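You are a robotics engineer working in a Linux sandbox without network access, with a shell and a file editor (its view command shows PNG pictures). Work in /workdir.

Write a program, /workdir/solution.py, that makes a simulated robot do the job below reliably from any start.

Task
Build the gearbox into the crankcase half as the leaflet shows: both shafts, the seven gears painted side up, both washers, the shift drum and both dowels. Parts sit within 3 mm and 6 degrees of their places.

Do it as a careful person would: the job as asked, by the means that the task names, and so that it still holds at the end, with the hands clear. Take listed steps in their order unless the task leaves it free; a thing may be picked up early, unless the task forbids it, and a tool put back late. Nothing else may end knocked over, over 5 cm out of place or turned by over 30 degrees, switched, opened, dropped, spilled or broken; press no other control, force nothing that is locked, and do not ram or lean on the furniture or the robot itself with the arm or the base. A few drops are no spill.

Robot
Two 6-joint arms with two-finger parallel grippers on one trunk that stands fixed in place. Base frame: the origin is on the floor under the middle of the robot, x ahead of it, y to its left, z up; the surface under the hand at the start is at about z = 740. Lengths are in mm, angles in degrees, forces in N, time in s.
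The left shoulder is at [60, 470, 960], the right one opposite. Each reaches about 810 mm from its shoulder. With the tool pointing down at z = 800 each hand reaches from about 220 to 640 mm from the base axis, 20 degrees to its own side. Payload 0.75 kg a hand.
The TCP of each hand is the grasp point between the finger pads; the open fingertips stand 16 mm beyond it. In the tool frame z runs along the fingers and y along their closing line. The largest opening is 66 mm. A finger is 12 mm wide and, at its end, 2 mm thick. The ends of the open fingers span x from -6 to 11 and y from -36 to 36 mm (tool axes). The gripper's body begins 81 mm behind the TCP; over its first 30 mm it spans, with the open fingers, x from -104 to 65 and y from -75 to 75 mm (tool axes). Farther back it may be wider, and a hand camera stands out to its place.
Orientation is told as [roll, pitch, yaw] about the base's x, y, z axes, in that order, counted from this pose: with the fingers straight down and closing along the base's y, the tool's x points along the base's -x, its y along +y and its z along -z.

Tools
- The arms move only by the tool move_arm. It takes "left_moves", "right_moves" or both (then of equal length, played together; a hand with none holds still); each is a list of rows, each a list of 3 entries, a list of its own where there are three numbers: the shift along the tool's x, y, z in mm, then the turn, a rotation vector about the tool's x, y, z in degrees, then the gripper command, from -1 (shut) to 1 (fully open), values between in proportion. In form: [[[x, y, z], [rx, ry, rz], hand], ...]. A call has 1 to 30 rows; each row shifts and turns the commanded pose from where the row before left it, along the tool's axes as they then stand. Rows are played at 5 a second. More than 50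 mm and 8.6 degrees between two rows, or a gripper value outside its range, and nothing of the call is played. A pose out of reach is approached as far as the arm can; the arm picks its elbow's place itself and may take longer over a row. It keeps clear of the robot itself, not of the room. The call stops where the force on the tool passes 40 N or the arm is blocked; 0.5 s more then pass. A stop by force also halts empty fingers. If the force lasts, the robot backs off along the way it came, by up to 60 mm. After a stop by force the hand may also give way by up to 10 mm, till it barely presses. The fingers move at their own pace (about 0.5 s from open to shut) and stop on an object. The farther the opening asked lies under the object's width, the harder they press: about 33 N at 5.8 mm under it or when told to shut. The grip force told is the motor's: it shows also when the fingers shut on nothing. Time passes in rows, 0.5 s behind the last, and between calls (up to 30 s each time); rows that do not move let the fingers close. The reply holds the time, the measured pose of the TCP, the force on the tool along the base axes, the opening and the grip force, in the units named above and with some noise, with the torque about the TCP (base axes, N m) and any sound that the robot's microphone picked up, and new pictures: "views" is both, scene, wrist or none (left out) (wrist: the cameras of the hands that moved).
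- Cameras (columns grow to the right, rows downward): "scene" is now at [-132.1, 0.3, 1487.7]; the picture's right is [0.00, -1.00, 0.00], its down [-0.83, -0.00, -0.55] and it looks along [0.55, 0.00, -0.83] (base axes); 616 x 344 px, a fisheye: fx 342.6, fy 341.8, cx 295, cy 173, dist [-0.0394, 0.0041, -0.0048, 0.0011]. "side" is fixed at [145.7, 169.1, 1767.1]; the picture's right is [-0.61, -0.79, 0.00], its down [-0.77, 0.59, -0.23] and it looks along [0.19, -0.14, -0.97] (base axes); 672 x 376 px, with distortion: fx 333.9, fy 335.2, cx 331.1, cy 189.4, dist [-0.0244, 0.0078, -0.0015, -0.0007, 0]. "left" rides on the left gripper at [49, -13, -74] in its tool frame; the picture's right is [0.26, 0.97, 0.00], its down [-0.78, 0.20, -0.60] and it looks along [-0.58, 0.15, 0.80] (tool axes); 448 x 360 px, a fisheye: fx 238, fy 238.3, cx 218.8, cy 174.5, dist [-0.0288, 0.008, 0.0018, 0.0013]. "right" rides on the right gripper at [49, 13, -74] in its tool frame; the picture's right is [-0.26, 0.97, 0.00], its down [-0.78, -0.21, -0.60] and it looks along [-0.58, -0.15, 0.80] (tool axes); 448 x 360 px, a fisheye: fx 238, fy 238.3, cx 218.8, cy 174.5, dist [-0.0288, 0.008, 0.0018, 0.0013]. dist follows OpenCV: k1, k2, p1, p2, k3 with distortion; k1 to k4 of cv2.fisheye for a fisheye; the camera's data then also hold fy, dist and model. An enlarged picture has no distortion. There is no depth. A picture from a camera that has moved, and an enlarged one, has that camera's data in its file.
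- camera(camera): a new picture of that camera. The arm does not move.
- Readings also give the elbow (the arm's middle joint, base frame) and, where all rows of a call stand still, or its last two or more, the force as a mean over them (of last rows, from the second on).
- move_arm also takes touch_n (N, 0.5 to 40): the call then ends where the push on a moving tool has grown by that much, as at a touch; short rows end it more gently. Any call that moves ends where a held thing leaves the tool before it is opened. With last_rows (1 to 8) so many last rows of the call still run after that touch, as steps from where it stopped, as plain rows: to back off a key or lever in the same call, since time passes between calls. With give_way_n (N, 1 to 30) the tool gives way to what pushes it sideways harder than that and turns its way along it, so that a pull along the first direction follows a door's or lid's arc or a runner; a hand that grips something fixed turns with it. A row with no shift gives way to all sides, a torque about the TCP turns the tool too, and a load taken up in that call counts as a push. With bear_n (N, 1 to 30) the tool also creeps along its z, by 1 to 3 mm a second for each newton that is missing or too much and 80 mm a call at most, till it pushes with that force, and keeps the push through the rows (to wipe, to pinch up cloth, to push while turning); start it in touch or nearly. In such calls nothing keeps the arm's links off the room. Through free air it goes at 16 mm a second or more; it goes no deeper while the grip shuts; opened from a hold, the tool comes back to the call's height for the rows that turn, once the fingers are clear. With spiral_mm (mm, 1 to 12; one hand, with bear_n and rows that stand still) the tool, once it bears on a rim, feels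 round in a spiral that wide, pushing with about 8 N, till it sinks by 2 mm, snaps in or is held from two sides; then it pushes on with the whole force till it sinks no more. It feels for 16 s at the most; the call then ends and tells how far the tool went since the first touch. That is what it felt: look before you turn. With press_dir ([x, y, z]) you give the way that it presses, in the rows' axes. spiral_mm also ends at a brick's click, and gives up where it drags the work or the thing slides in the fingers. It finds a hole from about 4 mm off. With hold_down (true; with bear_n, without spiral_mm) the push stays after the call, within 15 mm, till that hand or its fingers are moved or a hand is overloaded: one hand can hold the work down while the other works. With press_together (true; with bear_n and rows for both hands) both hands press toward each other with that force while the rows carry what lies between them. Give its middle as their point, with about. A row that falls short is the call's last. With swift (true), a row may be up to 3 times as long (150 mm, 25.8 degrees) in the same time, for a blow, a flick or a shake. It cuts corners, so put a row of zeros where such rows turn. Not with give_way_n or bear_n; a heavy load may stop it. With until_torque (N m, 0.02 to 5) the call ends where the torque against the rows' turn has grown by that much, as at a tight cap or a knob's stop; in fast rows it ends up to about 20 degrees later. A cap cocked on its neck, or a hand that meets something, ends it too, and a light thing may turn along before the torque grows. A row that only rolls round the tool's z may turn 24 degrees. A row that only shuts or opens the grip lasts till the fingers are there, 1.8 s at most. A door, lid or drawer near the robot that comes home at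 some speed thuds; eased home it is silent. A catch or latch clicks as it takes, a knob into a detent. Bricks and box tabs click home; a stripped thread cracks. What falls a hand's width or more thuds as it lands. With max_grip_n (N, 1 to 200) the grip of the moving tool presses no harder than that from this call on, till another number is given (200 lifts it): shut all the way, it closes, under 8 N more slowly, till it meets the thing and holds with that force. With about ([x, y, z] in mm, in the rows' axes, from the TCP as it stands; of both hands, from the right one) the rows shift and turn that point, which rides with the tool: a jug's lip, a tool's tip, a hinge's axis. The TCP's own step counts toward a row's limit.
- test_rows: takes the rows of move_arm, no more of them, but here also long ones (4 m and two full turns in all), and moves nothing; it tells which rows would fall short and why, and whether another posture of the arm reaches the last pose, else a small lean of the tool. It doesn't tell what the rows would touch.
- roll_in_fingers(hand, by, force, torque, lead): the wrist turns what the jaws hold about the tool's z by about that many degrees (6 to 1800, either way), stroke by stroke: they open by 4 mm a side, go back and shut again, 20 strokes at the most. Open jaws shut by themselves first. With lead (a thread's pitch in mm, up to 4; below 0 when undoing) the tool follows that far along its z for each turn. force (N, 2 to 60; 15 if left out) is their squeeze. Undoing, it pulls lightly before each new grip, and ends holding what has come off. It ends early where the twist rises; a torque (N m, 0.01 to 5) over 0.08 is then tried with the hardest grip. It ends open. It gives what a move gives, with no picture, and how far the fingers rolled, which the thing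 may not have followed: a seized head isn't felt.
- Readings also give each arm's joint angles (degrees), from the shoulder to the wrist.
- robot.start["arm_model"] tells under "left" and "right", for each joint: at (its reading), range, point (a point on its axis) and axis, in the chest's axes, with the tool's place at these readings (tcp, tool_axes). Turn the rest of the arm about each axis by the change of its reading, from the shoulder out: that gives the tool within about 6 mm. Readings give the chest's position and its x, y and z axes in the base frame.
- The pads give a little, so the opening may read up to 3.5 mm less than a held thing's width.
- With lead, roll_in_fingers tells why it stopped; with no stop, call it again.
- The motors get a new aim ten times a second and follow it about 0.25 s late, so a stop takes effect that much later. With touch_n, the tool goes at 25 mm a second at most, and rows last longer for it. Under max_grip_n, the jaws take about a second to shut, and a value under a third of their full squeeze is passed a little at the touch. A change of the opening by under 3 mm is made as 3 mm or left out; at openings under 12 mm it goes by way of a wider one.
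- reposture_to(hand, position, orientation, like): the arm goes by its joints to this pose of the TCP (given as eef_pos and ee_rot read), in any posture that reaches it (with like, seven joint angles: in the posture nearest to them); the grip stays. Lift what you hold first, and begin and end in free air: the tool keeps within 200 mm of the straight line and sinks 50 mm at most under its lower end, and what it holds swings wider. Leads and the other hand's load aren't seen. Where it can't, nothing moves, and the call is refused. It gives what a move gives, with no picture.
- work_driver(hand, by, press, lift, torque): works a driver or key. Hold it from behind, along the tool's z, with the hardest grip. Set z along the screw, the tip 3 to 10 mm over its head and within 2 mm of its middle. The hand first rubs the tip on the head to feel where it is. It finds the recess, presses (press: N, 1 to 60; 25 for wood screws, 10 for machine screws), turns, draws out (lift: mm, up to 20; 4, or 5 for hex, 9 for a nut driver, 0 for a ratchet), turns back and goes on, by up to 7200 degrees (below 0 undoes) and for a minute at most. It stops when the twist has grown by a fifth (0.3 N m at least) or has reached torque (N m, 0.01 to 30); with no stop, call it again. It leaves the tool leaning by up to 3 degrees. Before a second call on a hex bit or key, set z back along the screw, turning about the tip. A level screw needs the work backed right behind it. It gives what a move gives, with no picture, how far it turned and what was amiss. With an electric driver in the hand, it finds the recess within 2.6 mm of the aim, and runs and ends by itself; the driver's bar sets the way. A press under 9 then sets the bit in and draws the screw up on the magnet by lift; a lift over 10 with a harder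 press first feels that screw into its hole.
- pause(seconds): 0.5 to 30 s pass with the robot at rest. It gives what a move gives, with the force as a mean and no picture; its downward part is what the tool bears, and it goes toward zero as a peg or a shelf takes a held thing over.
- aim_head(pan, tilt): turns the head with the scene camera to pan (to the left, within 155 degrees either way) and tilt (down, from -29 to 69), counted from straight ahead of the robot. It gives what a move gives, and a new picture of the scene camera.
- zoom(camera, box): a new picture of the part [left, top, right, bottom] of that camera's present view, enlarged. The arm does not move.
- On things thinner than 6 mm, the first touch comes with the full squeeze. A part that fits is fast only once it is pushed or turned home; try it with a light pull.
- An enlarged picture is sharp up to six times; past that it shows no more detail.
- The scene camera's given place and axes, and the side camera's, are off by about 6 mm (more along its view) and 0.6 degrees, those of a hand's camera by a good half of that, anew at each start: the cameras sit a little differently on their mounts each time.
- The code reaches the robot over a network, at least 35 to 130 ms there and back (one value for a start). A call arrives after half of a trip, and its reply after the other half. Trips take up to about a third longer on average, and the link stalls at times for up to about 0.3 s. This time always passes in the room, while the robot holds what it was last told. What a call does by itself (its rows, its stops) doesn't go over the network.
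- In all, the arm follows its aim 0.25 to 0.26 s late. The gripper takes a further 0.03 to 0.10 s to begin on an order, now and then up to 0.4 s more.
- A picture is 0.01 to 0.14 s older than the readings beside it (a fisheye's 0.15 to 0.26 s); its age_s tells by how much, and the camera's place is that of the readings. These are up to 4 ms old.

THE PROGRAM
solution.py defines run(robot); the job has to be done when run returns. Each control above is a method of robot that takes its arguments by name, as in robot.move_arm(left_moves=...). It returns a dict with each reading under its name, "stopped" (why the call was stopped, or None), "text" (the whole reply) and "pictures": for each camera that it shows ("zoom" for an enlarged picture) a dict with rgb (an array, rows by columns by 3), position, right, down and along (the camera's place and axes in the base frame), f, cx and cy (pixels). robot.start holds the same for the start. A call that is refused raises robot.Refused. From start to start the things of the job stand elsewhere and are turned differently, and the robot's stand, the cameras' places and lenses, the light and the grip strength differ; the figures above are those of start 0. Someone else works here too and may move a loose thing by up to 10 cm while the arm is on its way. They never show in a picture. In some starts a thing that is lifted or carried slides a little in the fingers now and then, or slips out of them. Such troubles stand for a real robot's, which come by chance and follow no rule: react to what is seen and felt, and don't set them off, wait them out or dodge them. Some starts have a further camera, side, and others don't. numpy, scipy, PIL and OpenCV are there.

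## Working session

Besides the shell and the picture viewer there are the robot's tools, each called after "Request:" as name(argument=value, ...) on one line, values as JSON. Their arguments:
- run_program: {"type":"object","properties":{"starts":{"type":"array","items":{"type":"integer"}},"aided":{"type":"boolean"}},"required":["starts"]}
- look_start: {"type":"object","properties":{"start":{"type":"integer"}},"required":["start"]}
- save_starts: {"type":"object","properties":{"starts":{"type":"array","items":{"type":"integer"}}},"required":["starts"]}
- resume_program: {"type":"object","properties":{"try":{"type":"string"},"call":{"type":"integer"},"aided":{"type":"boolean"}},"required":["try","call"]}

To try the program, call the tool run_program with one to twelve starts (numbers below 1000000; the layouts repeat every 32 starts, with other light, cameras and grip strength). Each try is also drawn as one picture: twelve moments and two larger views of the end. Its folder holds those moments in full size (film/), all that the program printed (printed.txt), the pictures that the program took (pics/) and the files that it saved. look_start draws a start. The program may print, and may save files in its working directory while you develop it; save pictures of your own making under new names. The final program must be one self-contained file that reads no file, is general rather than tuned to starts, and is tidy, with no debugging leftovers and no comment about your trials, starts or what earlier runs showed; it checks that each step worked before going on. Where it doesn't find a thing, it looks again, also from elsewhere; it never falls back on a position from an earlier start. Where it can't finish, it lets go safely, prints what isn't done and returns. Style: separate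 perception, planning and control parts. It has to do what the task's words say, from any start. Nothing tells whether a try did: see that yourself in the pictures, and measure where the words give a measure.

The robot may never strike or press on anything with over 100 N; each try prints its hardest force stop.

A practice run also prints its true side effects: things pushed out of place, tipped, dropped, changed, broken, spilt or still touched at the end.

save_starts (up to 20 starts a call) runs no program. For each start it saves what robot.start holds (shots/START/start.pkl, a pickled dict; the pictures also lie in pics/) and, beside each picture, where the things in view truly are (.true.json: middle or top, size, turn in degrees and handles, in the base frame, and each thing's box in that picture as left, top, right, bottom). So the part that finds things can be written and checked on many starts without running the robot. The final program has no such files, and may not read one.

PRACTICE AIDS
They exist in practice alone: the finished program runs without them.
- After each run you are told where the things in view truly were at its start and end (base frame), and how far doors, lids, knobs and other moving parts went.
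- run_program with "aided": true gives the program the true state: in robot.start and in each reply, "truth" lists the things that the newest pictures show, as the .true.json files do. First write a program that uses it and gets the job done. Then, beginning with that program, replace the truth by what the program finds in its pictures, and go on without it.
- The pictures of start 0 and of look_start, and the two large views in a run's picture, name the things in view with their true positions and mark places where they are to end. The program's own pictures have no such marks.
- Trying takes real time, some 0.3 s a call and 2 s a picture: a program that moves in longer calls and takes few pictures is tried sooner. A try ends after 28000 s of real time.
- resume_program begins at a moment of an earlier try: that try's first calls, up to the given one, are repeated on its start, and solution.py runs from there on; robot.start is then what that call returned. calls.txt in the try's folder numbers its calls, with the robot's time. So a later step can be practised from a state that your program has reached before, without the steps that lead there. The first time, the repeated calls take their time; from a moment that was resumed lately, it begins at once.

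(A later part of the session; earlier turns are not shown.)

```bash
cd /workdir && cat src/30_perception.py src/32_partfit.py
```

```text
# ======================================================================================
# Perception
# ======================================================================================

def sample(image, pixels):
    """The image's values at these (column, row) places, interpolated."""
    flat = pixels.reshape(-1, 2).astype(np.float32)
    padded = np.vstack([flat, np.zeros((-len(flat) % 1024, 2), np.float32)]).reshape(-1, 1024, 2)
    values = cv2.remap(image, padded, None, cv2.INTER_LINEAR, borderMode=cv2.BORDER_CONSTANT)
    return values.reshape((-1,) + image.shape[2:])[:len(flat)].reshape(pixels.shape[:-1] + image.shape[2:])


def stated_pose(picture):
    """The camera's pose in the base frame, as the robot states it."""
    u, _, vt = np.linalg.svd(np.column_stack([picture["right"], picture["down"], picture["along"]]))
    return Pose(picture["position"], u @ vt)


class View:
    """A picture, plain (fisheye) or enlarged (no distortion), and the pose it was taken from."""

    def __init__(self, picture, pose, blockers=()):
        self.rgb = picture["rgb"].astype(np.float32)
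        self.rgb *= 170 / max(np.percentile(self.rgb[::4, ::4].mean(2), 97), 90)
        self.pose = pose
        self.blockers = list(blockers)
        self.focal = np.array([picture["f"], picture.get("fy", picture["f"])])
        self.centre = np.array([picture["cx"], picture["cy"]])
        self.fisheye = picture["dist"] if picture.get("model") == "fisheye" else None
        self.size = np.array(self.rgb.shape[1::-1])
        self.slopes = {}

    def stretch(self, angle):
        return np.polyval([*self.fisheye[::-1], 1], angle * angle)

    def pixels(self, local):
        """Where points in the camera's own frame appear."""
        if self.fisheye is None:
            return local[..., :2] / np.maximum(local[..., 2:], 1e-3) * self.focal + self.centre
        off_axis = np.hypot(local[..., 0], local[..., 1]) + 1e-9
        angle = np.arctan2(off_axis, local[..., 2])
        return local[..., :2] * (angle * self.stretch(angle) / off_axis)[..., None] * self.focal + self.centre

    def project(self, points):
        return self.pixels(self.pose.local(points))

    def rays(self, pixels):
        flat = (np.asarray(pixels, float) - self.centre) / self.focal
        if self.fisheye is None:
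            return unit(np.concatenate([flat, np.ones_like(flat[..., :1])], -1)) @ self.pose.R.T
        angle = bent = norm(flat, axis=-1, keepdims=True)
        for _ in range(8):
            angle = bent / self.stretch(angle)
        return np.concatenate([unit(flat) * np.sin(angle), np.cos(angle)], -1) @ self.pose.R.T

    def on_level(self, pixels, z):
        rays = self.rays(pixels)
        return self.pose.p + rays * ((z - self.pose.p[2]) / rays[..., 2])[..., None]

    def framed(self, points, border=4):
        local = self.pose.local(points)
        pixels = self.pixels(local)
        inside = ((pixels > border) & (pixels < self.size - 1 - border)).all(-1)
        return inside & (local[..., 2] > 0.55 * norm(local, axis=-1))

    def sees(self, points):
        seen = self.framed(points)
        for blocker in self.blockers:
            seen[seen] = ~blocker.hides(points[seen], self.pose.p)
        return seen

    def scale(self, point):
        """Pixels a millimetre at this point."""
        return self.focal[0] / norm(point - self.pose.p)

    def normals(self, edges):
        """Where the edge points appear, and the direction across each edge in the picture."""
        pixels = self.project(edges.points)
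        tangent = self.project(edges.points + edges.tangents * 0.1) - pixels
        across = self.project(edges.points + edges.across * 0.1) - pixels
        normal = unit(tangent[:, ::-1] * [-1, 1])
        return pixels, normal * np.where((normal * across).sum(1) < 0, -1, 1)[:, None]

    def edge_offsets(self, pixels, normal, contrast, reach):
        """How far along its normal each edge lies from where it is expected, and whether it shows."""
        steps = np.arange(-reach - 1.5, reach + 1.6, 0.5)
        line = pixels[:, None] + normal[:, None] * steps[:, None]
        sideways = (normal[:, ::-1] * [-1, 1])[:, None]
        colours = sum(sample(self.rgb, line + sideways * k) for k in (-1, 0, 1)) / 3
        slope = gaussian_filter1d(colours, 1.3, axis=1, order=1) * 2 / math.sqrt(3)
        strength = np.where(contrast.any(1)[:, None], (slope * contrast[:, None]).sum(2), norm(slope, axis=2))
        inner = strength[:, 1:-1]
        peaks = (inner > strength[:, :-2]) & (inner >= strength[:, 2:])
        merit = np.where(peaks, np.minimum(inner, 20) * np.exp(-0.7 * (steps[1:-1] / reach) ** 2), 0)
        best, rows = merit.argmax(1) + 1, np.arange(len(pixels))
        before, top, after = (strength[rows, best + k] for k in (-1, 0, 1))
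        offsets = steps[best] + 0.25 * (before - after) / np.minimum(before - 2 * top + after, -1e-6)
        return offsets, (merit.max(1) > 0) & (top > 3.5) & (np.abs(offsets) <= reach)

    def agreement(self, pixels, normal, contrast, blur):
        """From 0 to 1, how well the picture shows edges with these normals at these places."""
        if blur not in self.slopes:
            smooth = cv2.GaussianBlur(self.rgb, (0, 0), blur)
            slopes = [cv2.Sobel(smooth, cv2.CV_32F, dx, 1 - dx) for dx in (1, 0)]
            total = np.sqrt(sum(s * s for s in slopes).sum(2, keepdims=True)) + 90 / blur
            self.slopes[blur] = [s / total for s in slopes]
        slope = sum(sample(s, pixels) * normal[..., k:k + 1] for k, s in enumerate(self.slopes[blur]))
        signed = np.maximum((slope * contrast).sum(-1), 0)
        return np.where(contrast.any(-1), signed, norm(slope, axis=-1)) ** 2


@dataclass
class Fit:
    """A pose that was fitted to pictures, and how many of the expected edge points agree."""
    pose: Pose
    information: np.ndarray
    matched: int
    expected: int

    @property
    def share(self):
        return self.matched / (self.expected + 8)


def stiffness(*spreads):
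    return np.diag(1 / np.square(np.array(spreads, float)))


def align(views, outline, guess, prior, reaches):
    """Moves a thing from the guessed pose till its edges meet those in the pictures.

    outline(view, pose) gives the thing's edges that the view can see. prior is the information
    matrix of the guess, and reaches are the search widths of the rounds, in pixels."""
    pose, information, matched, expected = guess, np.zeros((6, 6)), 0, 0
    for reach in reaches:
        rows, misses, expected = [np.zeros((0, 6))], [np.zeros(0)], 0
        for view in views:
            edges = outline(view, pose)
            if len(edges) < 3:
                continue
            coarseness = np.clip(view.scale(pose.p if norm(pose.p - view.pose.p) > 1 else CASE_MIDDLE) / 2.5, 1, 2)
            pixels, normal = view.normals(edges)
            offsets, found = view.edge_offsets(pixels, normal, edges.contrast, reach * coarseness)
            gain = np.column_stack([((view.project(edges.points + step) - pixels) * normal).sum(1) / 0.05
                                    for step in np.eye(3) * 0.05])
            rows.append(np.hstack([gain, np.cross(edges.points - pose.p, gain) * RAD])[found] / coarseness)
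            misses.append(offsets[found] / coarseness)
            expected += len(edges)
        rows, misses = np.vstack(rows), np.concatenate(misses)
        change, pull = np.zeros(6), prior @ pose.change_to(guess)
        for width in (0.8, 0.6, 0.4, 0.4, 0.4):
            weights = 2.5 / (1 + ((misses - rows @ change) / (reach * width)) ** 2) ** 2
            information = rows.T @ (rows * weights[:, None])
            change = np.linalg.solve(information + prior, rows.T @ (weights * misses) + pull)
        pose = pose.nudged(change)
        matched = int((np.abs(misses - rows @ change) < 0.8).sum())
    return Fit(pose, information, matched, expected)


def distinct_best(scores, places, spacing, count):
    """Indices of the best scores whose places lie at least `spacing` apart."""
    chosen, scores = [], np.array(scores, float)
    while len(chosen) < count and np.isfinite(scores.max()):
        chosen.append(scores.argmax())
        scores[norm(places - places[chosen[-1]], axis=1) < spacing] = -np.inf
    return chosen


def locate_camera(views, prior, reaches=(5, 3, 2, 2)):
    """The true pose of the camera that took these views, from the crankcase's edges in them."""
    camera = views[0].pose
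    edges = Edges.join([CASE_EDGES])
    seen = {id(view): edges[view.sees(edges.points)].placed(Pose(-camera.p)) for view in views}
    fit = align(views, lambda view, pose: seen[id(view)].placed(pose), Pose(camera.p), prior, reaches)
    fit.pose = Pose(camera.p) @ fit.pose.inverse() @ camera
    return fit


def search_camera(view, prior):
    """Like locate_camera, for a camera that may be turned by several degrees."""
    camera = view.pose
    edges = CASE_EDGES[view.sees(CASE_EDGES.points)][::2]
    if len(edges) < 20:
        return Fit(camera, np.zeros((6, 6)), 0, 0)
    turns = grid(np.arange(-8, 8.1, 0.8), np.arange(-8, 8.1, 0.8), np.arange(-8, 8.1, 2))
    matrices = Rotation.from_rotvec(turns, degrees=True).as_matrix()
    pixels = view.pixels(camera.local(edges.points) @ matrices)
    scores = view.agreement(pixels, view.normals(edges)[1], edges.contrast, 1.5).sum(1)
    fits = []
    for k in distinct_best(scores, turns[:, :2], 1.5, 4):
        view.pose = Pose(camera.p, camera.R @ matrices[k])
        for reaches in ((8, 6, 4), (4, 3, 2, 2)):
            fit = locate_camera([view], prior, reaches)
            view.pose = fit.pose
        fits.append(fit)
    view.pose = camera
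    return max(fits, key=lambda fit: fit.matched)


def find_case(view):
    """The bench frame in the base frame, from a view whose pose is given in the base frame."""
    step, camera = 2.5, view.pose
    xs, ys = np.arange(150, 900, step), np.arange(-600, 600, step)
    pixels = view.project(grid(xs, ys, [RIM_Z])).reshape(len(xs), len(ys), 2)
    plan = cv2.GaussianBlur(sample(view.rgb.mean(2), pixels), (0, 0), 1.2)
    slopes = np.stack([cv2.Sobel(plan, cv2.CV_32F, k, 1 - k) for k in (0, 1)])
    slopes /= norm(slopes, axis=0) + 40
    rim = CASE_EDGES[CASE_EDGES.points[:, 2] > RIM_Z - 1]
    scores, places = [], []
    for yaw in range(0, 360, 4):
        edges = rim.placed(Pose(R=about_z(yaw)))
        kernels = np.zeros((2, 121, 121), np.float32)
        i, j = np.round(edges.points[:, :2] / step).astype(int).T + 60
        kernels[:, i, j] = (edges.across[:, :2] * np.sign(edges.contrast[:, :1])).T
        score = sum(cv2.filter2D(s, -1, k, borderType=cv2.BORDER_CONSTANT) for s, k in zip(slopes, kernels))
        i, j = np.unravel_index(score.argmax(), score.shape)
        scores.append(score[i, j])
        places.append((xs[i], ys[j], yaw))
    fits = []
    for k in distinct_best(scores, np.array(places), 6, 6):
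        guess = Pose((*places[k][:2], 0), about_z(places[k][2]))
        fits.append(align([view], lambda v, pose: CASE_EDGES.placed(pose), guess,
                          stiffness(30, 30, 0.01, 0.001, 0.001, 5), (4, 3, 2, 1.5, 1.5)))
    return max(fits, key=lambda fit: fit.matched)


class ArmModel:
    """Where an arm's tool and camera truly are for given joint readings.

    It learns 17 numbers from pictures of the crankcase: the joints' offsets, the place and lean
    of the arm's foot, and the camera's seat on the gripper."""
    PRIOR = stiffness(*[2.5] * 6, 15, 15, 4, 0.3, 0.3, 4, 4, 4, 0.4, 0.4, 0.4)
    SCATTER = np.array([0.35, 0.35, 0.35, 0.08, 0.08, 0.08])

    def __init__(self, hand, base, mount):
        self.hand, self.stated_mount = hand, mount
        self.stated_foot = base @ Pose(shoulder(hand))
        self.sightings = []
        self.covariance = np.linalg.inv(self.PRIOR)
        self.adopt(np.zeros(17))

    def adopt(self, numbers):
        self.numbers, self.offsets = numbers, numbers[:6]
        self.foot = self.stated_foot.nudged(np.append(numbers[6:11], 0))
        self.base = self.foot @ Pose(-shoulder(self.hand))
        self.mount = self.stated_mount.nudged(numbers[11:])

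    def tool(self, q):
        return self.base @ forward(self.hand, q + self.offsets)[0]

    def camera(self, q):
        return self.tool(q) @ self.mount

    def joints(self, tool):
        q = inverse(self.hand, self.base.inverse() @ tool)
        return None if q is None else q - self.offsets

    def jacobian(self, q, point):
        """How a point that rides with the tool moves and turns for a degree of each joint."""
        _, axes, pivots = forward(self.hand, q + self.offsets)
        axes = axes @ self.base.R.T
        return np.hstack([np.cross(axes, point - self.base.apply(pivots)) * RAD, axes]).T

    def sensitivity(self, q):
        tool = self.tool(q)
        eye = tool.apply(self.mount.p)
        level = np.eye(3)[:2]
        lean = np.hstack([np.cross(level, eye - self.foot.p) * RAD, level]).T
        return np.hstack([self.jacobian(q, eye), np.eye(6)[:, :3], lean, np.kron(np.eye(2), tool.R)])

    def doubt(self, q):
        """Covariance of the camera's predicted pose."""
        H = self.sensitivity(q)
        return H @ self.covariance @ H.T + np.diag(self.SCATTER**2) * 4

    def learn(self, q, fit):
        """Takes in a sighting. Those from postures near the newest one count most."""
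        self.sightings.append((q, fit))
        weights = []
        for q_then, seen in self.sightings:
            scatter = np.diag((self.SCATTER * min(1, 0.2 + np.abs(q_then - q).max() / 12)) ** 2)
            weights.append(np.linalg.solve(np.eye(6) + seen.information @ scatter, seen.information))
        for _ in range(3 if len(self.sightings) < 12 else 1):
            normal, pull = self.PRIOR.copy(), -self.PRIOR @ self.numbers
            for (q_then, seen), weight in zip(self.sightings, weights):
                H, miss = self.sensitivity(q_then), self.camera(q_then).change_to(seen.pose)
                if len(self.sightings) >= 12 and q_then is not q:
                    weight = weight / (1 + miss @ weight @ miss / 60)
                normal += H.T @ weight @ H
                pull += H.T @ weight @ miss
            self.covariance = np.linalg.inv(normal)
            self.adopt(self.numbers + self.covariance @ pull)


def visible_edges(shape, view, pose):
    edges = shape.edges(pose.local(view.pose.p)).placed(pose)
    return edges[view.sees(edges.points)]


def part_prior(pose, pivot, axes, shifts, tilts):
    """Information about a part's pose: spreads along and about these axes, round a pivot."""
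    lever = pivot - pose.p
    carry = np.eye(6)
    carry[:3, 3:] = np.cross(np.eye(3), lever).T * RAD
    own = np.kron(np.eye(2), axes.T) @ carry
    spin = np.concatenate([np.zeros(3), pose.axis])
    return own.T @ stiffness(*shifts, *tilts) @ own + np.outer(spin, spin) * 4


def fit_part(views, shape, guess, prior, reaches=(4, 3, 2, 1.5, 1.5)):
    return align(views, lambda view, pose: visible_edges(shape, view, pose), guess, prior, reaches)


def likely_poses(view, shape, poses, spacing, count):
    """Those of these poses, which must differ little as seen from the camera, that look best."""
    centre = poses[len(poses) // 2]
    edges = shape.edges(centre.local(view.pose.p))
    normal = view.normals(edges.placed(centre))[1]
    places, turns = np.array([pose.p for pose in poses]), np.array([pose.R for pose in poses])
    points = edges.points @ turns.transpose(0, 2, 1) + places[:, None]
    blur = float(np.clip(round(view.scale(centre.p) * spacing * 0.7), 1, 6))
    seen = view.sees(centre.apply(edges.points))
    scores = (view.agreement(view.project(points), normal, edges.contrast, blur) * seen).sum(1)
    ends = np.hstack([places, places + turns[:, :, 2] * shape.length])
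    return [poses[k] for k in distinct_best(scores, ends, 3 * spacing, count)]


def measure_resting(views, shape, guess, span, tilt=0.3, lift=0.5):
    """The pose of a part that rests within `span` of the guess, at about its height and tilt."""
    spacing = max(0.7, span / 16)
    shifts = np.arange(-round(span / spacing), round(span / spacing) + 1) * spacing
    poses = [guess.shifted(shift) for shift in grid(shifts, shifts, [0])]
    fits = []
    for pose in likely_poses(views[0], shape, poses, spacing, 3):
        prior = part_prior(pose, pose.apply(shape.middle), np.eye(3), (5, 5, lift), (tilt, tilt, 5))
        fits.append(fit_part(views, shape, pose, prior))
    return max(fits, key=lambda fit: fit.share)


def measure_held(views, shape, tool, guess, slack):
    """The pose of a part between the fingers. It may have slid along them or turned in them."""
    pinch, lever = tool.apply(PINCH), max(shape.length / 2, shape.radius)
    steps = np.linspace(-1, 1, 11)
    changes = grid(steps * slack, [0], steps * slack, [0], steps * min(slack / lever / RAD, 5 * slack), [0])
    grip = Pose(pinch, tool.R)
    held = grip.inverse() @ guess
    poses = [grip @ Pose(change[:3], about_y(change[4])) @ held for change in changes]
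    fits = []
    for pose in [guess] + likely_poses(views[0], shape, poses, slack / 5, 3):
        prior = part_prior(pose, pinch, tool.R, (2, 0.6, 2), (0.5, 3, 0.5))
        fits.append(fit_part(views, shape, pose, prior))
    return max(fits, key=lambda fit: fit.share + 0.05 * (fit is fits[0]))
```

```bash
cd /workdir && cat src/40_planning.py src/50_control.py
```

```text
# ======================================================================================
# Planning
# ======================================================================================

HOVER = 40.0
PARKED = np.array([-15.0, -28.0, 120.0, 0.0, 88.0, 0.0])
TILTS = (0, 7, -7, 14, -14, 20, -20, 26, -26, 32, -32, 38, 44, -40, 50, -48, 56, -56)


@dataclass
class Stance:
    """A pose of the tool at a part, the opening to come or go with, and how bad it is."""
    tool: Pose
    opening: float
    cost: float


def in_hand(height, tilt):
    """A part's pose in the tool's frame, pinched at this height with the tool at this tilt to it."""
    R = tool_turn(0, tilt).T
    return Pose(PINCH - R[:, 2] * height, R)


def tip_depth(tilt):
    """How far the lowest corner of a fingertip lies under the pinch."""
    return (FINGERTIP - PINCH[2]) * math.cos(tilt * RAD) + 5.3 * abs(math.sin(tilt * RAD))


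def grasps(shape):
    """Ways to hold a part: its pose in the tool's frame, its width there, and a cost."""
    for tilt in TILTS:
        for rank, (height, width) in enumerate(shape.grips):
            held = in_hand(max(height, tip_depth(tilt) + (0.0 if shape is WASHER else 1.2)), tilt)
            if shape is WASHER:
                held = held.shifted([np.clip(tilt / 5, -3, 3), 0, 0])
            if not shape.contains(held.local(HOUSING_POINTS), 6).any():
                touchy = 14 if shape is WASHER else 24 if shape.bore else 40
                yield held, width, (tilt / touchy) ** 2 + 0.2 * rank


def gripper_clearance(relief, tool, width):
    points = gripper_points(width)
    return relief.clearance(tool.apply(points), np.clip((FINGERTIP - 6 - points[:, 2]) / 40, 0, 1))


def strain(q):
    """A cost that grows towards the joints' limits."""
    room = np.minimum(q - JOINT_LOW, JOINT_HIGH - q)
    stretched = max(0, 52 - q[2]) / 22
    return float((np.maximum(0, 1 - room / 14) ** 2).sum() * 0.6 + stretched**2 + (q[3] / 90) ** 2 + (q[5] / 300) ** 2)


CROWDING = {0: 6.0, 1.5: 2.0, 3: 0.8, 6: 0.25, 10: 0.08, 18: 0.0}


def best_stance(model, relief, pose, held, width, rise, gaps):
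    """The best way for an arm to be at a part that has this pose and is held like this.

    The tool must also reach `rise` higher. gaps are the openings to try, on each side."""
    level = np.cross(UP, pose.axis)
    if norm(level) > 0.05:
        across = pose.R.T @ level
        pose = pose @ Pose(R=about_z(math.atan2(across[1], across[0]) / RAD))
    options = []
    for spin in range(0, 360, 10):
        tool = pose @ Pose(R=about_z(spin)) @ held.inverse()
        roll = abs(tool.R[2, 1])
        if tool.axis[2] > -0.45 or roll > 0.35:
            continue
        postures = [model.joints(tool.raised(height)) for height in (0, rise)]
        if all(within_limits(q, 2) for q in postures):
            options.append((np.mean([strain(q) for q in postures]) + 8 * roll, spin, tool))
    best = None
    for cost, _, tool in sorted(options):
        if best and cost >= best.cost:
            break
        for rank, gap in enumerate(gaps):
            opening = min(OPEN, width + 2 * gap)
            total = cost + 0.4 * rank + CROWDING.get(gripper_clearance(relief, tool, opening), np.inf)
            if total < (best.cost if best else np.inf):
                best = Stance(tool, opening, total)
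    return best


def pick_stance(model, relief, part, held, width):
    top = part.pose.apply(part.shape.hull)[:, 2].max() - part.pose.apply(held.local(PINCH))[2]
    return best_stance(model, relief, part.pose, held, width, max(top, 0) + HOVER, (7, 3.5))


def seat_stance(model, relief, part, held, width):
    """Like best_stance at the part's seat; a gear or washer may be let go of on the way down."""
    best, depth = None, part.mouth - part.seat.p[2]
    for drop in (0, 4, 10, 20, 35, 50) if part.carrier else (0,):
        if drop > max(0, depth - 12) or (best and best.cost <= drop / 20):
            break
        stance = best_stance(model, relief, part.seat.raised(drop), held, width, depth - drop + 25, (3,))
        if stance and (not best or stance.cost + drop / 20 < best.cost):
            best = Stance(stance.tool, stance.opening, stance.cost + drop / 20)
    return best


def straight(model, start, end, step=20.0):
    """Postures along a straight line of the tool, without the first; None if one is out of reach."""
    change = start.change_to(end)
    count = int(max(norm(change[:3]) / step, norm(change[3:]) / 5)) + 1
    postures = [model.joints(start.towards(end, (k + 1) / count)) for k in range(count)]
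    return postures if all(within_limits(q, -4) for q in postures) else None


def lifted(model, tool, level):
    """The tool's pose at a height of at least `level`, drawn in as far as reach demands."""
    inward = unit((model.foot.p - tool.p) * [1, 1, 0])
    for retreat in range(0, 130, 10):
        pose = tool.raised(max(0, level - tool.p[2])).shifted(inward * retreat)
        if within_limits(model.joints(pose), -4):
            return pose
    return None


def route(model, relief, q_start, q_end, points):
    """Postures that take the tool up, across and down, clear of everything; None if there are none.

    points are those of the gripper and of what it holds, in the tool's frame."""
    start, end = model.tool(q_start), model.tool(q_end)
    for level in np.arange(min(start.p[2], end.p[2]), 1100, 12):
        high_start, high_end = lifted(model, start, level), lifted(model, end, level)
        if high_start is None or high_end is None:
            continue
        up, down = straight(model, start, high_start, 30), straight(model, end, high_end, 30)
        if up is None or down is None:
            continue
        count = int(np.abs((down[-1] - up[-1]) * [1, 1, 1, 0.4, 0.4, 0.25]).max() / 1.5) + 2
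        across = np.linspace(up[-1], down[-1], count)
        if all((placed[:, 2] - 18 > relief.height(placed, 18)).all()
               for placed in (model.tool(q).apply(points) for q in across)):
            return up + down[::-1] + [q_end]
    return None


def survey_posture(model, relief, q_now):
    """The posture near at hand from which a picture of the crankcase tells most about the arm."""
    rng, best = np.random.default_rng(len(model.sightings)), (-np.inf, None)
    points = gripper_points(OPEN)[::7]
    for _ in range(500):
        target = CASE_MIDDLE + rng.uniform(-35, 35, 3) * [1, 1, 0]
        gaze = unit(rng.uniform(-0.75, 0.75, 3) * [1, 1, 0] - UP)
        R = swing(-UP, gaze) @ about_z(rng.uniform(0, 360)) @ FINGERS_DOWN @ about_y(15)
        tool = Pose(target - gaze * rng.uniform(200, 300) - R @ model.mount.p, R)
        q = model.joints(tool)
        if not within_limits(q, 5) or abs(q[3]) > 70 or tool.p[2] < 925:
            continue
        placed = tool.apply(points)
        if (placed[:, 2] - 45 < relief.height(placed, 18)).any():
            continue
        H = model.sensitivity(q) / model.SCATTER[:, None]
        gain = np.linalg.slogdet(np.eye(6) + H @ model.covariance @ H.T)[1] - np.abs(q - q_now).max() / 200
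        best = max(best, (gain, q), key=lambda option: option[0])
    return best[1]


# ======================================================================================
# Control
# ======================================================================================

class Trouble(Exception):
    """A step did not work out."""


class Halted(Trouble):
    """The robot ended a move before its last row."""


class Arm:
    """One arm. It brings the true tool where it is wanted, though the joints are soft and stick.

    A joint rests at its command less a lead: its sag, its friction against the way it moves,
    and a bias, which is measured in free air."""

    def __init__(self, robot, hand):
        self.robot, self.hand = robot, hand
        self.take(robot.start)
        self.command, self.bias, self.side = self.q, np.zeros(6), np.zeros(6)
        self.opening = OPEN
        self.stated_mount = self.reading.inverse() @ stated_pose(robot.start["pictures"][hand])
        self.model = ArmModel(hand, Pose(), self.stated_mount)

    def take(self, reply):
        R = Rotation.from_euler("xyz", reply[self.hand + "_ee_rot"], degrees=True).as_matrix()
        self.reading = Pose(reply[self.hand + "_eef_pos"], R @ FINGERS_DOWN)
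        self.q = inverse(self.hand, self.reading)
        self.angles = list(reply[self.hand + "_joint angles"])
        self.width = reply[self.hand + "_width"]

    @property
    def tool(self):
        return self.model.tool(self.q)

    def lead(self, q, side):
        reach = UPPER_ARM[2] * math.sin((q[1] + 11) * RAD) + FOREARM * math.sin((q[1] + q[2]) * RAD)
        sag = np.array([0, 0.2 - 0.0017 * reach, 0, 0, -0.1, 0])
        friction = np.array([0.12, 0.0022 * reach, 0.17, 0.1, 0.13, 0.15])
        return self.bias + sag + side * friction

    def anchor(self):
        """Makes the present pose the commanded one, for where the robot has chosen its own."""
        turn_angles = Rotation.from_matrix(self.reading.R @ FINGERS_DOWN).as_euler("xyz", degrees=True)
        self.command, self.side = self.q, np.zeros(6)
        try:
            self.take(self.robot.reposture_to(hand=self.hand, position=self.reading.p.tolist(),
                                              orientation=turn_angles.tolist(), like=self.angles))
        except self.robot.Refused:
            pass

    def play_rows(self, steps, **options):
        grip = float(np.clip(2 * self.opening / OPEN - 1, -1, 1))
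        rows = [[step.p.tolist(), turn_vector(step.R).tolist(), grip] for step in steps]
        reply = self.robot.move_arm(**{self.hand + "_moves": rows}, **options)
        self.take(reply)
        return reply

    def send(self, commands):
        """Commands these postures, one row each."""
        for first in range(0, len(commands), 30):
            batch = commands[first:first + 30]
            poses = [forward(self.hand, q)[0] for q in [self.command] + batch]
            reply = self.play_rows([a.inverse() @ b for a, b in zip(poses, poses[1:])])
            self.command = batch[-1]
            if reply["stopped"] or "out of reach" in reply["text"]:
                self.anchor()
                raise Halted(reply["stopped"] or "a pose was out of reach")

    def rows_between(self, start, end, pace):
        """Postures from one to another that lie near enough together to be rows."""
        count = 1
        while True:
            postures = np.linspace(start, end, count + 1)
            poses = [forward(self.hand, q)[0] for q in postures]
            steps = np.array([a.change_to(b) for a, b in zip(poses, poses[1:])])
            excess = max(norm(steps[:, :3], axis=1).max() / pace, norm(steps[:, 3:], axis=1).max() / 8)
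            if excess <= 1:
                return list(postures[1:])
            count = max(count + 1, int(count * excess))

    def follow(self, postures, pace=40.0, still=0, push=None):
        """Goes through these postures. Without a push on the commands it is taken to be in free air."""
        commands, before = [self.command], self.q
        extra = np.zeros(6) if push is None else push
        for q in postures:
            side = np.clip((q - before) / 0.04, -1, 1)
            if abs(side[1] - self.side[1]) > 0.7 and abs(side[1]) == 1:
                commands += self.rows_between(commands[-1], before + self.lead(before, side) + extra, 40)
            commands += self.rows_between(commands[-1], q + self.lead(q, side) + extra, pace)
            before, self.side = q, side
        self.send(commands[1:] + commands[-1:] * still)
        if push is None:
            self.bias += 0.55 * np.abs(self.side) * np.clip(before - self.q, -1, 1)

    def correction(self, aim, point, height_matters, trifle=0.0):
        """The joints' change that brings a point of the tool to where the aim has it.

        The shoulder sticks most, so it is not raised by a trifle; the other joints make up for it."""
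        tool = self.tool
        miss = np.concatenate([aim.apply(point) - tool.apply(point), turn_vector(aim.R @ tool.R.T)])
        miss[3:] *= np.clip(1 - 0.3 / (norm(miss[3:]) + 1e-6), 0, 1)
        weights = np.array([10, 10, height_matters, 2.5, 2.5, 1.0])
        J = self.model.jacobian(self.q, tool.apply(point)) * weights[:, None]
        damping = np.full(6, 0.3)
        move = np.linalg.solve(J.T @ J + np.diag(damping), J.T @ (miss * weights))
        if -trifle < move[1] < trifle / 3:
            damping[1] = 1e6
            move = np.linalg.solve(J.T @ J + np.diag(damping), J.T @ (miss * weights))
        return move

    def miss(self, aim, point):
        return aim.apply(point) - self.tool.apply(point)

    def settle(self, aim, point, sideways, height, rounds=8):
        """Brings a point of the tool to where the aim has it, in free air."""
        for _ in range(rounds):
            miss = self.miss(aim, point)
            if norm(miss[:2]) < sideways and abs(miss[2]) < height and angle_between(aim.axis, self.tool.axis) < 1.0:
                break
            self.follow([self.q + self.correction(aim, point, 1.5 / height, 0.4)], pace=25)

    def slide(self, aim, point, step, limit):
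        """Takes a point of the tool straight up or down to the aim, a step at a time.

        It gives up where the arm has given way by `limit`. Returns the height that is left."""
        way, push = np.sign(self.miss(aim, point)[2]), np.zeros(6)
        for _ in range(60):
            left = way * self.miss(aim, point)[2]
            J = self.model.jacobian(self.q, self.tool.apply(point))
            give = J @ push
            if left < 0.7 or way * give[2] >= limit:
                break
            push = np.linalg.solve(J.T @ J + 0.01 * np.eye(6), J.T @ (give * [0.7, 0.7, 1, 0.7, 0.7, 0.7]))
            wanted = self.q + self.correction(aim.raised(-way * max(0, left - step)), point, 4)
            self.follow([wanted], pace=8, push=push)
            push = push + 0.7 * (wanted - self.q)
        return way * self.miss(aim, point)[2]

    def feel_in(self, width, force):
        """Lets the robot bear down and feel round for a hole."""
        reply = self.play_rows([Pose()], bear_n=force, spiral_mm=width, press_dir=(-UP @ self.tool.R).tolist())
        trace("felt", self.tool.p, [line for line in reply["text"].split("\n") if not line.startswith(("left", "right", "chest", "head"))])
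        self.anchor()
        trace("anchored", self.tool.p)

    def ease(self):
        """Takes the push off."""
        self.follow([self.q], push=np.zeros(6))

    def go_straight(self, goal, pace=25.0):
        postures = straight(self.model, self.tool, goal, 12)
        if postures is None:
            raise Trouble("the way is out of reach")
        self.follow(postures, pace)

    def rise(self, height):
        self.go_straight(lifted(self.model, self.tool, self.tool.p[2] + height) or self.tool)

    def grip(self, opening):
        self.opening = opening
        self.send([self.command] * 2)

    def picture(self, box=None):
        """A view from the hand's camera, placed by the arm's model."""
        if box is None:
            picture = self.robot.camera(camera=self.hand)["pictures"][self.hand]
        else:
            picture = self.robot.zoom(camera=self.hand, box=box)["pictures"]["zoom"]
        self.reading = stated_pose(picture) @ self.stated_mount.inverse()
        self.q = inverse(self.hand, self.reading)
        return View(picture, self.model.camera(self.q))
```

```bash
cd /workdir && cat src/60_job.py dev/rec.py dev/exp5.py dev/mk.sh dev/off.py dev/fits.py
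```

```text
# ======================================================================================
# The job
# ======================================================================================

def box_round(view, points, least):
    """A square of the picture, within its frame, that holds these points."""
    pixels = view.project(points)
    low, high = pixels.min(0), pixels.max(0)
    half = min(max((high - low).max() / 2 + 6, least), view.size.min() / 2 - 1)
    middle = np.clip((low + high) / 2, half, view.size - 1 - half)
    return [int(v) for v in (*(middle - half), *(middle + half))]


class Job:
    def __init__(self, robot):
        self.robot = robot
        self.arms = {hand: Arm(robot, hand) for hand in SIDES}
        self.parts = gearbox()

    def relief(self, without=None):
        return self.bench.with_parts([part for part in self.parts if part is not without])

    def set_up(self):
        for arm in self.arms.values():
            arm.anchor()
            arm.follow([PARKED])
        picture = self.robot.aim_head(pan=0, tilt=52)["pictures"]["scene"]
        base = find_case(View(picture, stated_pose(picture))).pose.inverse()
        self.scene = View(picture, base @ stated_pose(picture))
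        box = box_round(self.scene, CASE_EDGES.points, 60)
        close = View(self.robot.zoom(camera="scene", box=box)["pictures"]["zoom"], self.scene.pose)
        self.scene.pose = locate_camera([close], stiffness(10, 10, 15, 0.7, 0.7, 0.7)).pose
        self.bench = Relief.of_bench(base)
        for arm in self.arms.values():
            arm.model = ArmModel(arm.hand, base, arm.stated_mount)

    def travel(self, arm, q, part=None, held=None):
        points = gripper_points(arm.width)[::3]
        if part:
            points = np.vstack([points, held.apply(part.shape.hull)])
        postures = route(arm.model, self.relief(without=part), arm.q, q, points)
        if postures is None:
            raise Trouble("there is no free way")
        arm.follow(postures, pace=30 if part else 45, still=2)

    def use(self, arm):
        for other in self.arms.values():
            if other is not arm and np.abs(other.q - PARKED).max() > 10:
                self.travel(other, PARKED)
        if arm and not arm.model.sightings:
            for _ in range(7):
                self.travel(arm, survey_posture(arm.model, self.relief(), arm.q))
                self.look(arm)

    def look(self, arm, part=None):
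        """A picture from the hand's camera. Where the crankcase shows in it, the arm learns from it."""
        view = arm.picture()
        view.blockers = [Fingers(arm.tool, arm.width), *self.parts]
        doubt = arm.model.doubt(arm.q)
        loose = stiffness(20, 20, 20, 5, 5, 5)
        if np.sqrt(np.diag(doubt)[3:]).max() > 0.4:
            fit = search_camera(view, loose)
        else:
            fit = locate_camera([view], np.linalg.inv(doubt))
            guess, view.pose = view.pose, fit.pose
            fit = locate_camera([view], loose, (2, 1.5))
            view.pose = guess
        trace("look", arm.hand, fit.matched, fit.expected, view.pose.change_to(fit.pose))
        if fit.matched > 50 and fit.share > 0.5:
            arm.model.learn(arm.q, fit)
        view.pose = arm.model.camera(arm.q)
        view.blockers = [Fingers(arm.tool, arm.width), self.bench, *(p for p in self.parts if p is not part)]
        return view

    def close_up(self, arm, view, part):
        skin = part.pose.apply(part.shape.hull)
        close = arm.picture(box_round(view, skin[view.framed(skin)], 40))
        close.blockers = view.blockers
        return close

    def measure(self, arm, part, span, **options):
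        view = self.look(arm, part)
        fit = measure_resting([view], part.shape, part.pose, span, **options)
        first = fit
        part.pose, before = fit.pose, part.pose
        close = self.close_up(arm, view, part)
        fit = measure_resting([close], part.shape, fit.pose, 1.5, **options)
        part.pose = fit.pose
        trace("measure", part.name, first.matched, first.expected, fit.matched, fit.expected, fit.pose.p, fit.pose.axis, "moved", fit.pose.p - before.p)
        show(part, close, fit.pose)
        return fit

    def measure_held(self, arm, part, held):
        part.pose = arm.tool @ held
        view = self.look(arm, part)
        part.pose = arm.tool @ held
        close = self.close_up(arm, view, part)
        fit = measure_held([close], part.shape, arm.tool, arm.tool @ held, 3)
        now = arm.tool.inverse() @ fit.pose
        trace("held", part.name, fit.matched, fit.expected, "shift", now.p - held.p, "turn", turn_vector(swing(held.axis, now.axis)), "w", arm.width)
        show(part, close, fit.pose)
        return now

    def plan(self, part):
        relief, best = self.relief(without=part), (np.inf, None)
        for held, width, cost in grasps(part.shape):
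            for arm in self.arms.values():
                if cost >= best[0]:
                    continue
                pick = pick_stance(arm.model, relief, part, held, width)
                seat = pick and cost + pick.cost < best[0] and seat_stance(arm.model, relief, part, held, width)
                if seat and cost + pick.cost + seat.cost < best[0]:
                    best = (cost + pick.cost + seat.cost, (arm, held, width, pick, seat))
        trace("plan", part.name, best[0], best[1] and (best[1][0].hand, best[1][1].axis, best[1][1].p))
        if best[1] is None:
            raise Trouble("no grasp")
        return best[1]

    def pick(self, arm, part, stance):
        top = max(0, part.pose.apply(part.shape.hull)[:, 2].max() - stance.tool.apply(PINCH)[2])
        arm.opening = OPEN
        self.travel(arm, arm.model.joints(stance.tool.raised(top + HOVER)))
        before = part.pose
        self.measure(arm, part, 12)
        aim = stance.tool.shifted(part.pose.p - before.p)
        arm.opening = stance.opening
        arm.settle(aim.raised(top + 16), PINCH, 1.8, 6)
        if top > 12:
            arm.go_straight(aim.raised(10))
        arm.settle(aim.raised(6), PINCH, 0.9, 4)
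        left = arm.slide(aim.raised(-1.5 if part.shape is WASHER else 0), PINCH, 4, 6)
        trace("at part", left, arm.miss(aim, PINCH))
        arm.grip(0)
        trace("gripped", arm.width, arm.miss(aim, PINCH))
        held = arm.tool.inverse() @ part.pose
        held = held.shifted([0, -held.apply(UP * held.local(PINCH)[2])[1], 0])
        if part.shape in (MAIN_SHAFT, COUNTERSHAFT, DOWEL):
            arm.slide(arm.tool.raised(16 if part.shape is not DOWEL else 10), held.p, 4, 25)
        return held

    def insert(self, arm, part, held, nominal, stance):
        low = (stance.tool @ nominal).p[2]
        self.travel(arm, arm.model.joints(stance.tool.raised(part.mouth - low + 22)), part, held)
        held = self.measure_held(arm, part, held)
        target = part.seat.p.copy()
        if part.carrier:
            target[:2] = part.carrier.pose.along(part.carrier.shape.length)[:2]
        R = swing(stance.tool.R @ held.axis, UP) @ stance.tool.R
        aim = Pose(np.array([*target[:2], low]) - R @ held.p, R)
        depth = part.mouth - low
        arm.settle(aim.raised(depth + 10), held.p, 2.0, 5)
        arm.settle(aim.raised(depth + 4), held.p, 0.7 if part.carrier else 0.45, 2.5)
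        trace("over mouth", arm.miss(aim.raised(depth), held.p))
        left = arm.slide(aim.raised(max(0, depth - 6)), held.p, 3, 9)
        trace("entered", left, arm.miss(aim, held.p))
        if left > 2:
            arm.feel_in(3, 6)
            trace("after feeling", arm.miss(aim, held.p))
        if arm.miss(aim, held.p)[2] < -0.7:
            left = arm.slide(aim.raised(-1), held.p, 9, 14)
        trace("down", left, arm.miss(aim, held.p))
        arm.ease()
        arm.grip(stance.opening)
        part.pose = Pose([*target[:2], part.seat.p[2]])
        top = max(part.mouth, part.pose.along(part.shape.length)[2])
        arm.rise(top - arm.tool.apply(PINCH)[2] + 25)
        arm.grip(OPEN)
        self.measure(arm, part, 2, tilt=1, lift=3)
        trace("seat miss", part.pose.p - part.seat.p)


# ---- development only: records all calls, so that a try can be replayed offline ----
import pickle as _pickle, time as _time, traceback as _tb
np.set_printoptions(linewidth=200, suppress=True, precision=2)
_TRACE = open('trace.txt', 'w')
def _strip(r):
    r = dict(r)
    r['pictures'] = {n: {k: v for k, v in p.items() if k != 'rgb'} for n, p in r.get('pictures', {}).items()}
    return r
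class Recorder:
    def __init__(s, robot):
        s._r = robot; s.start = robot.start; s.Refused = robot.Refused
        s.log = [('start', {}, _strip(robot.start))]; s.notes = []; s.truth = {}; s.t0 = _time.time()
        s._truth(robot.start)
    def _truth(s, r):
        if r.get('truth'): s.truth = r['truth']
    def __getattr__(s, name):
        def call(**k):
            try: r = getattr(s._r, name)(**k)
            except s.Refused as e:
                s.log.append((name, k, {'refused': str(e)})); trace('REFUSED', name, e); raise
            s.log.append((name, k, _strip(r))); s._truth(r)
            if r.get('stopped'): trace('STOPPED', r['stopped'])
            return r
        return call
    def note(s, *a): s.notes.append((len(s.log) - 1,) + a)
    def save(s): _pickle.dump((s.log, s.notes), open('log.pkl', 'wb'))
REC = None
def trace(*a):
    print(f'{len(REC.log)-1:4d}', *a, file=_TRACE); _TRACE.flush()
def run(robot):
    global REC
    REC = Recorder(robot)
    try: main(REC)
    except Exception: print(_tb.format_exc()[-1500:]); trace(_tb.format_exc())
    finally: REC.save(); print('calls', len(REC.log), 'real', round(_time.time() - REC.t0), 'cpu', round(_time.process_time()))
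def show(part, view, pose):
    REC.note('fit', part.name, view.pose.p, view.pose.R, pose.p, pose.R, view.project(visible_edges(part.shape, view, pose).points))
def true_poses(job, truth):
    T = {t['name']: np.array(t['centre']) for t in truth}
    O = T['main shaft'] * [1,1,0] + [-85.0, 188.8, 0]
    left = list(truth)
    for part in job.parts:
        key = {'gear': part.name.replace(' gear', ' marked gear'), 'washer': 'thrust washer', 'dowel': 'case dowel'}.get(part.name.split()[-1], part.name)
        c = [t for t in left if t['name'] == key]
        if not c: trace('no truth', part.name); continue
        t = max(c, key=lambda t: t['centre'][1]); left.remove(t)
        part.pose = Pose([*(np.array(t['centre']) - O)[:2], t['foot_top_z'][0]])
    return O
_follow = Arm.follow
def follow(s, postures, *a, **k):
    try: _follow(s, postures, *a, **k)
    finally: trace('    move', len(postures), s.tool.p, 'miss', s.model.tool(postures[-1]).p - s.tool.p, 'lead', s.command - s.q)
Arm.follow = follow
def main(robot):
    job = Job(robot); truth = robot.start['truth']; job.set_up()
    truth = list({(t['name'], tuple(t['centre'])): t for t in list(truth) + list(robot.truth)}.values())
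    true_poses(job, truth)
    job.bench.fill(rectangle(165, 420, -300, 160), 850); job.bench.fill(rectangle(230, 420, -300, 160), 1000)
    for part in job.parts:
        try:
            arm, nominal, width, pick, seat = job.plan(part); job.use(arm)
            held = job.pick(arm, part, pick)
            job.insert(arm, part, held, nominal, seat)
        except Trouble as e:
            trace('TROUBLE', e); print(part.name, e)
            if isinstance(e, Halted): return
    job.use(None)
#!/bin/bash
cd /workdir; cat src/*.py dev/rec.py "$@" > solution.py; python3 -m py_compile solution.py && python3 -m pyflakes solution.py 2>/dev/null | head
"""offline helpers"""
import glob,pickle,os,re,sys,json
import numpy as np, cv2
np.set_printoptions(linewidth=200,suppress=True,precision=2)
def source(pat='src/*.py'): return ''.join(open(f).read() for f in sorted(glob.glob('/workdir/'+pat)))
class Pic(dict):
    def __missing__(s,k):
        if k=='rgb': return cv2.imread(s['file'])[:,:,::-1].copy()
        raise KeyError(k)
def load(run):
    d=glob.glob(f'/workdir/runs/{run}*')[0] if not os.path.isdir(run) else run
    log,notes=pickle.load(open(d+'/log.pkl','rb'))
    files={}
    for f in sorted(glob.glob(d+'/pics/*.png'),key=lambda f:int(os.path.basename(f).split('_')[0])):
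        files.setdefault(os.path.basename(f)[:-4].split('_')[1],[]).append(f)
    for n,k,r in log:
        for name in list(r.get('pictures',{})):
            r['pictures'][name]=Pic(r['pictures'][name],file=files[name].pop(0) if files.get(name) else None)
    return log,notes
def picture(log,i): return list(log[i][2]['pictures'].values())[0]
def montage(ims,cols,out,labels=None):
    H=max(i.shape[0] for i in ims);W=max(i.shape[1] for i in ims); rows=(len(ims)+cols-1)//cols
    M=np.zeros((rows*H,cols*W,3),np.uint8)
    for k,i in enumerate(ims):
        i=np.ascontiguousarray(i)
        if labels is not None: cv2.putText(i,str(labels[k]),(3,14),0,0.5,(255,255,0),1)
        M[k//cols*H:k//cols*H+i.shape[0],k%cols*W:k%cols*W+i.shape[1]]=i
    cv2.imwrite('/workdir/view/'+out,M[:,:,::-1])
import sys; sys.path.insert(0,'/workdir/dev')
from off import *
run=sys.argv[1]; lo=int(sys.argv[2]) if len(sys.argv)>2 else 0; hi=int(sys.argv[3]) if len(sys.argv)>3 else 10**9
log,notes=load(run)
ims=[];labs=[]
for n in notes:
    if n[1]=='fit' and lo<=n[0]<=hi:
        p=picture(log,n[0]); im=p['rgb'].copy()
        s=400/max(im.shape[:2]); im=cv2.resize(im,None,fx=s,fy=s,interpolation=cv2.INTER_AREA)
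        for x,y in n[-1]: cv2.circle(im,(int(round((x+.5)*s-.5)),int(round((y+.5)*s-.5))),1,(255,0,255),-1)
        ims.append(im); labs.append(f'{n[0]} {n[2]}')
montage(ims[:16],4,'fits.png',labs[:16]); print(len(ims))
```

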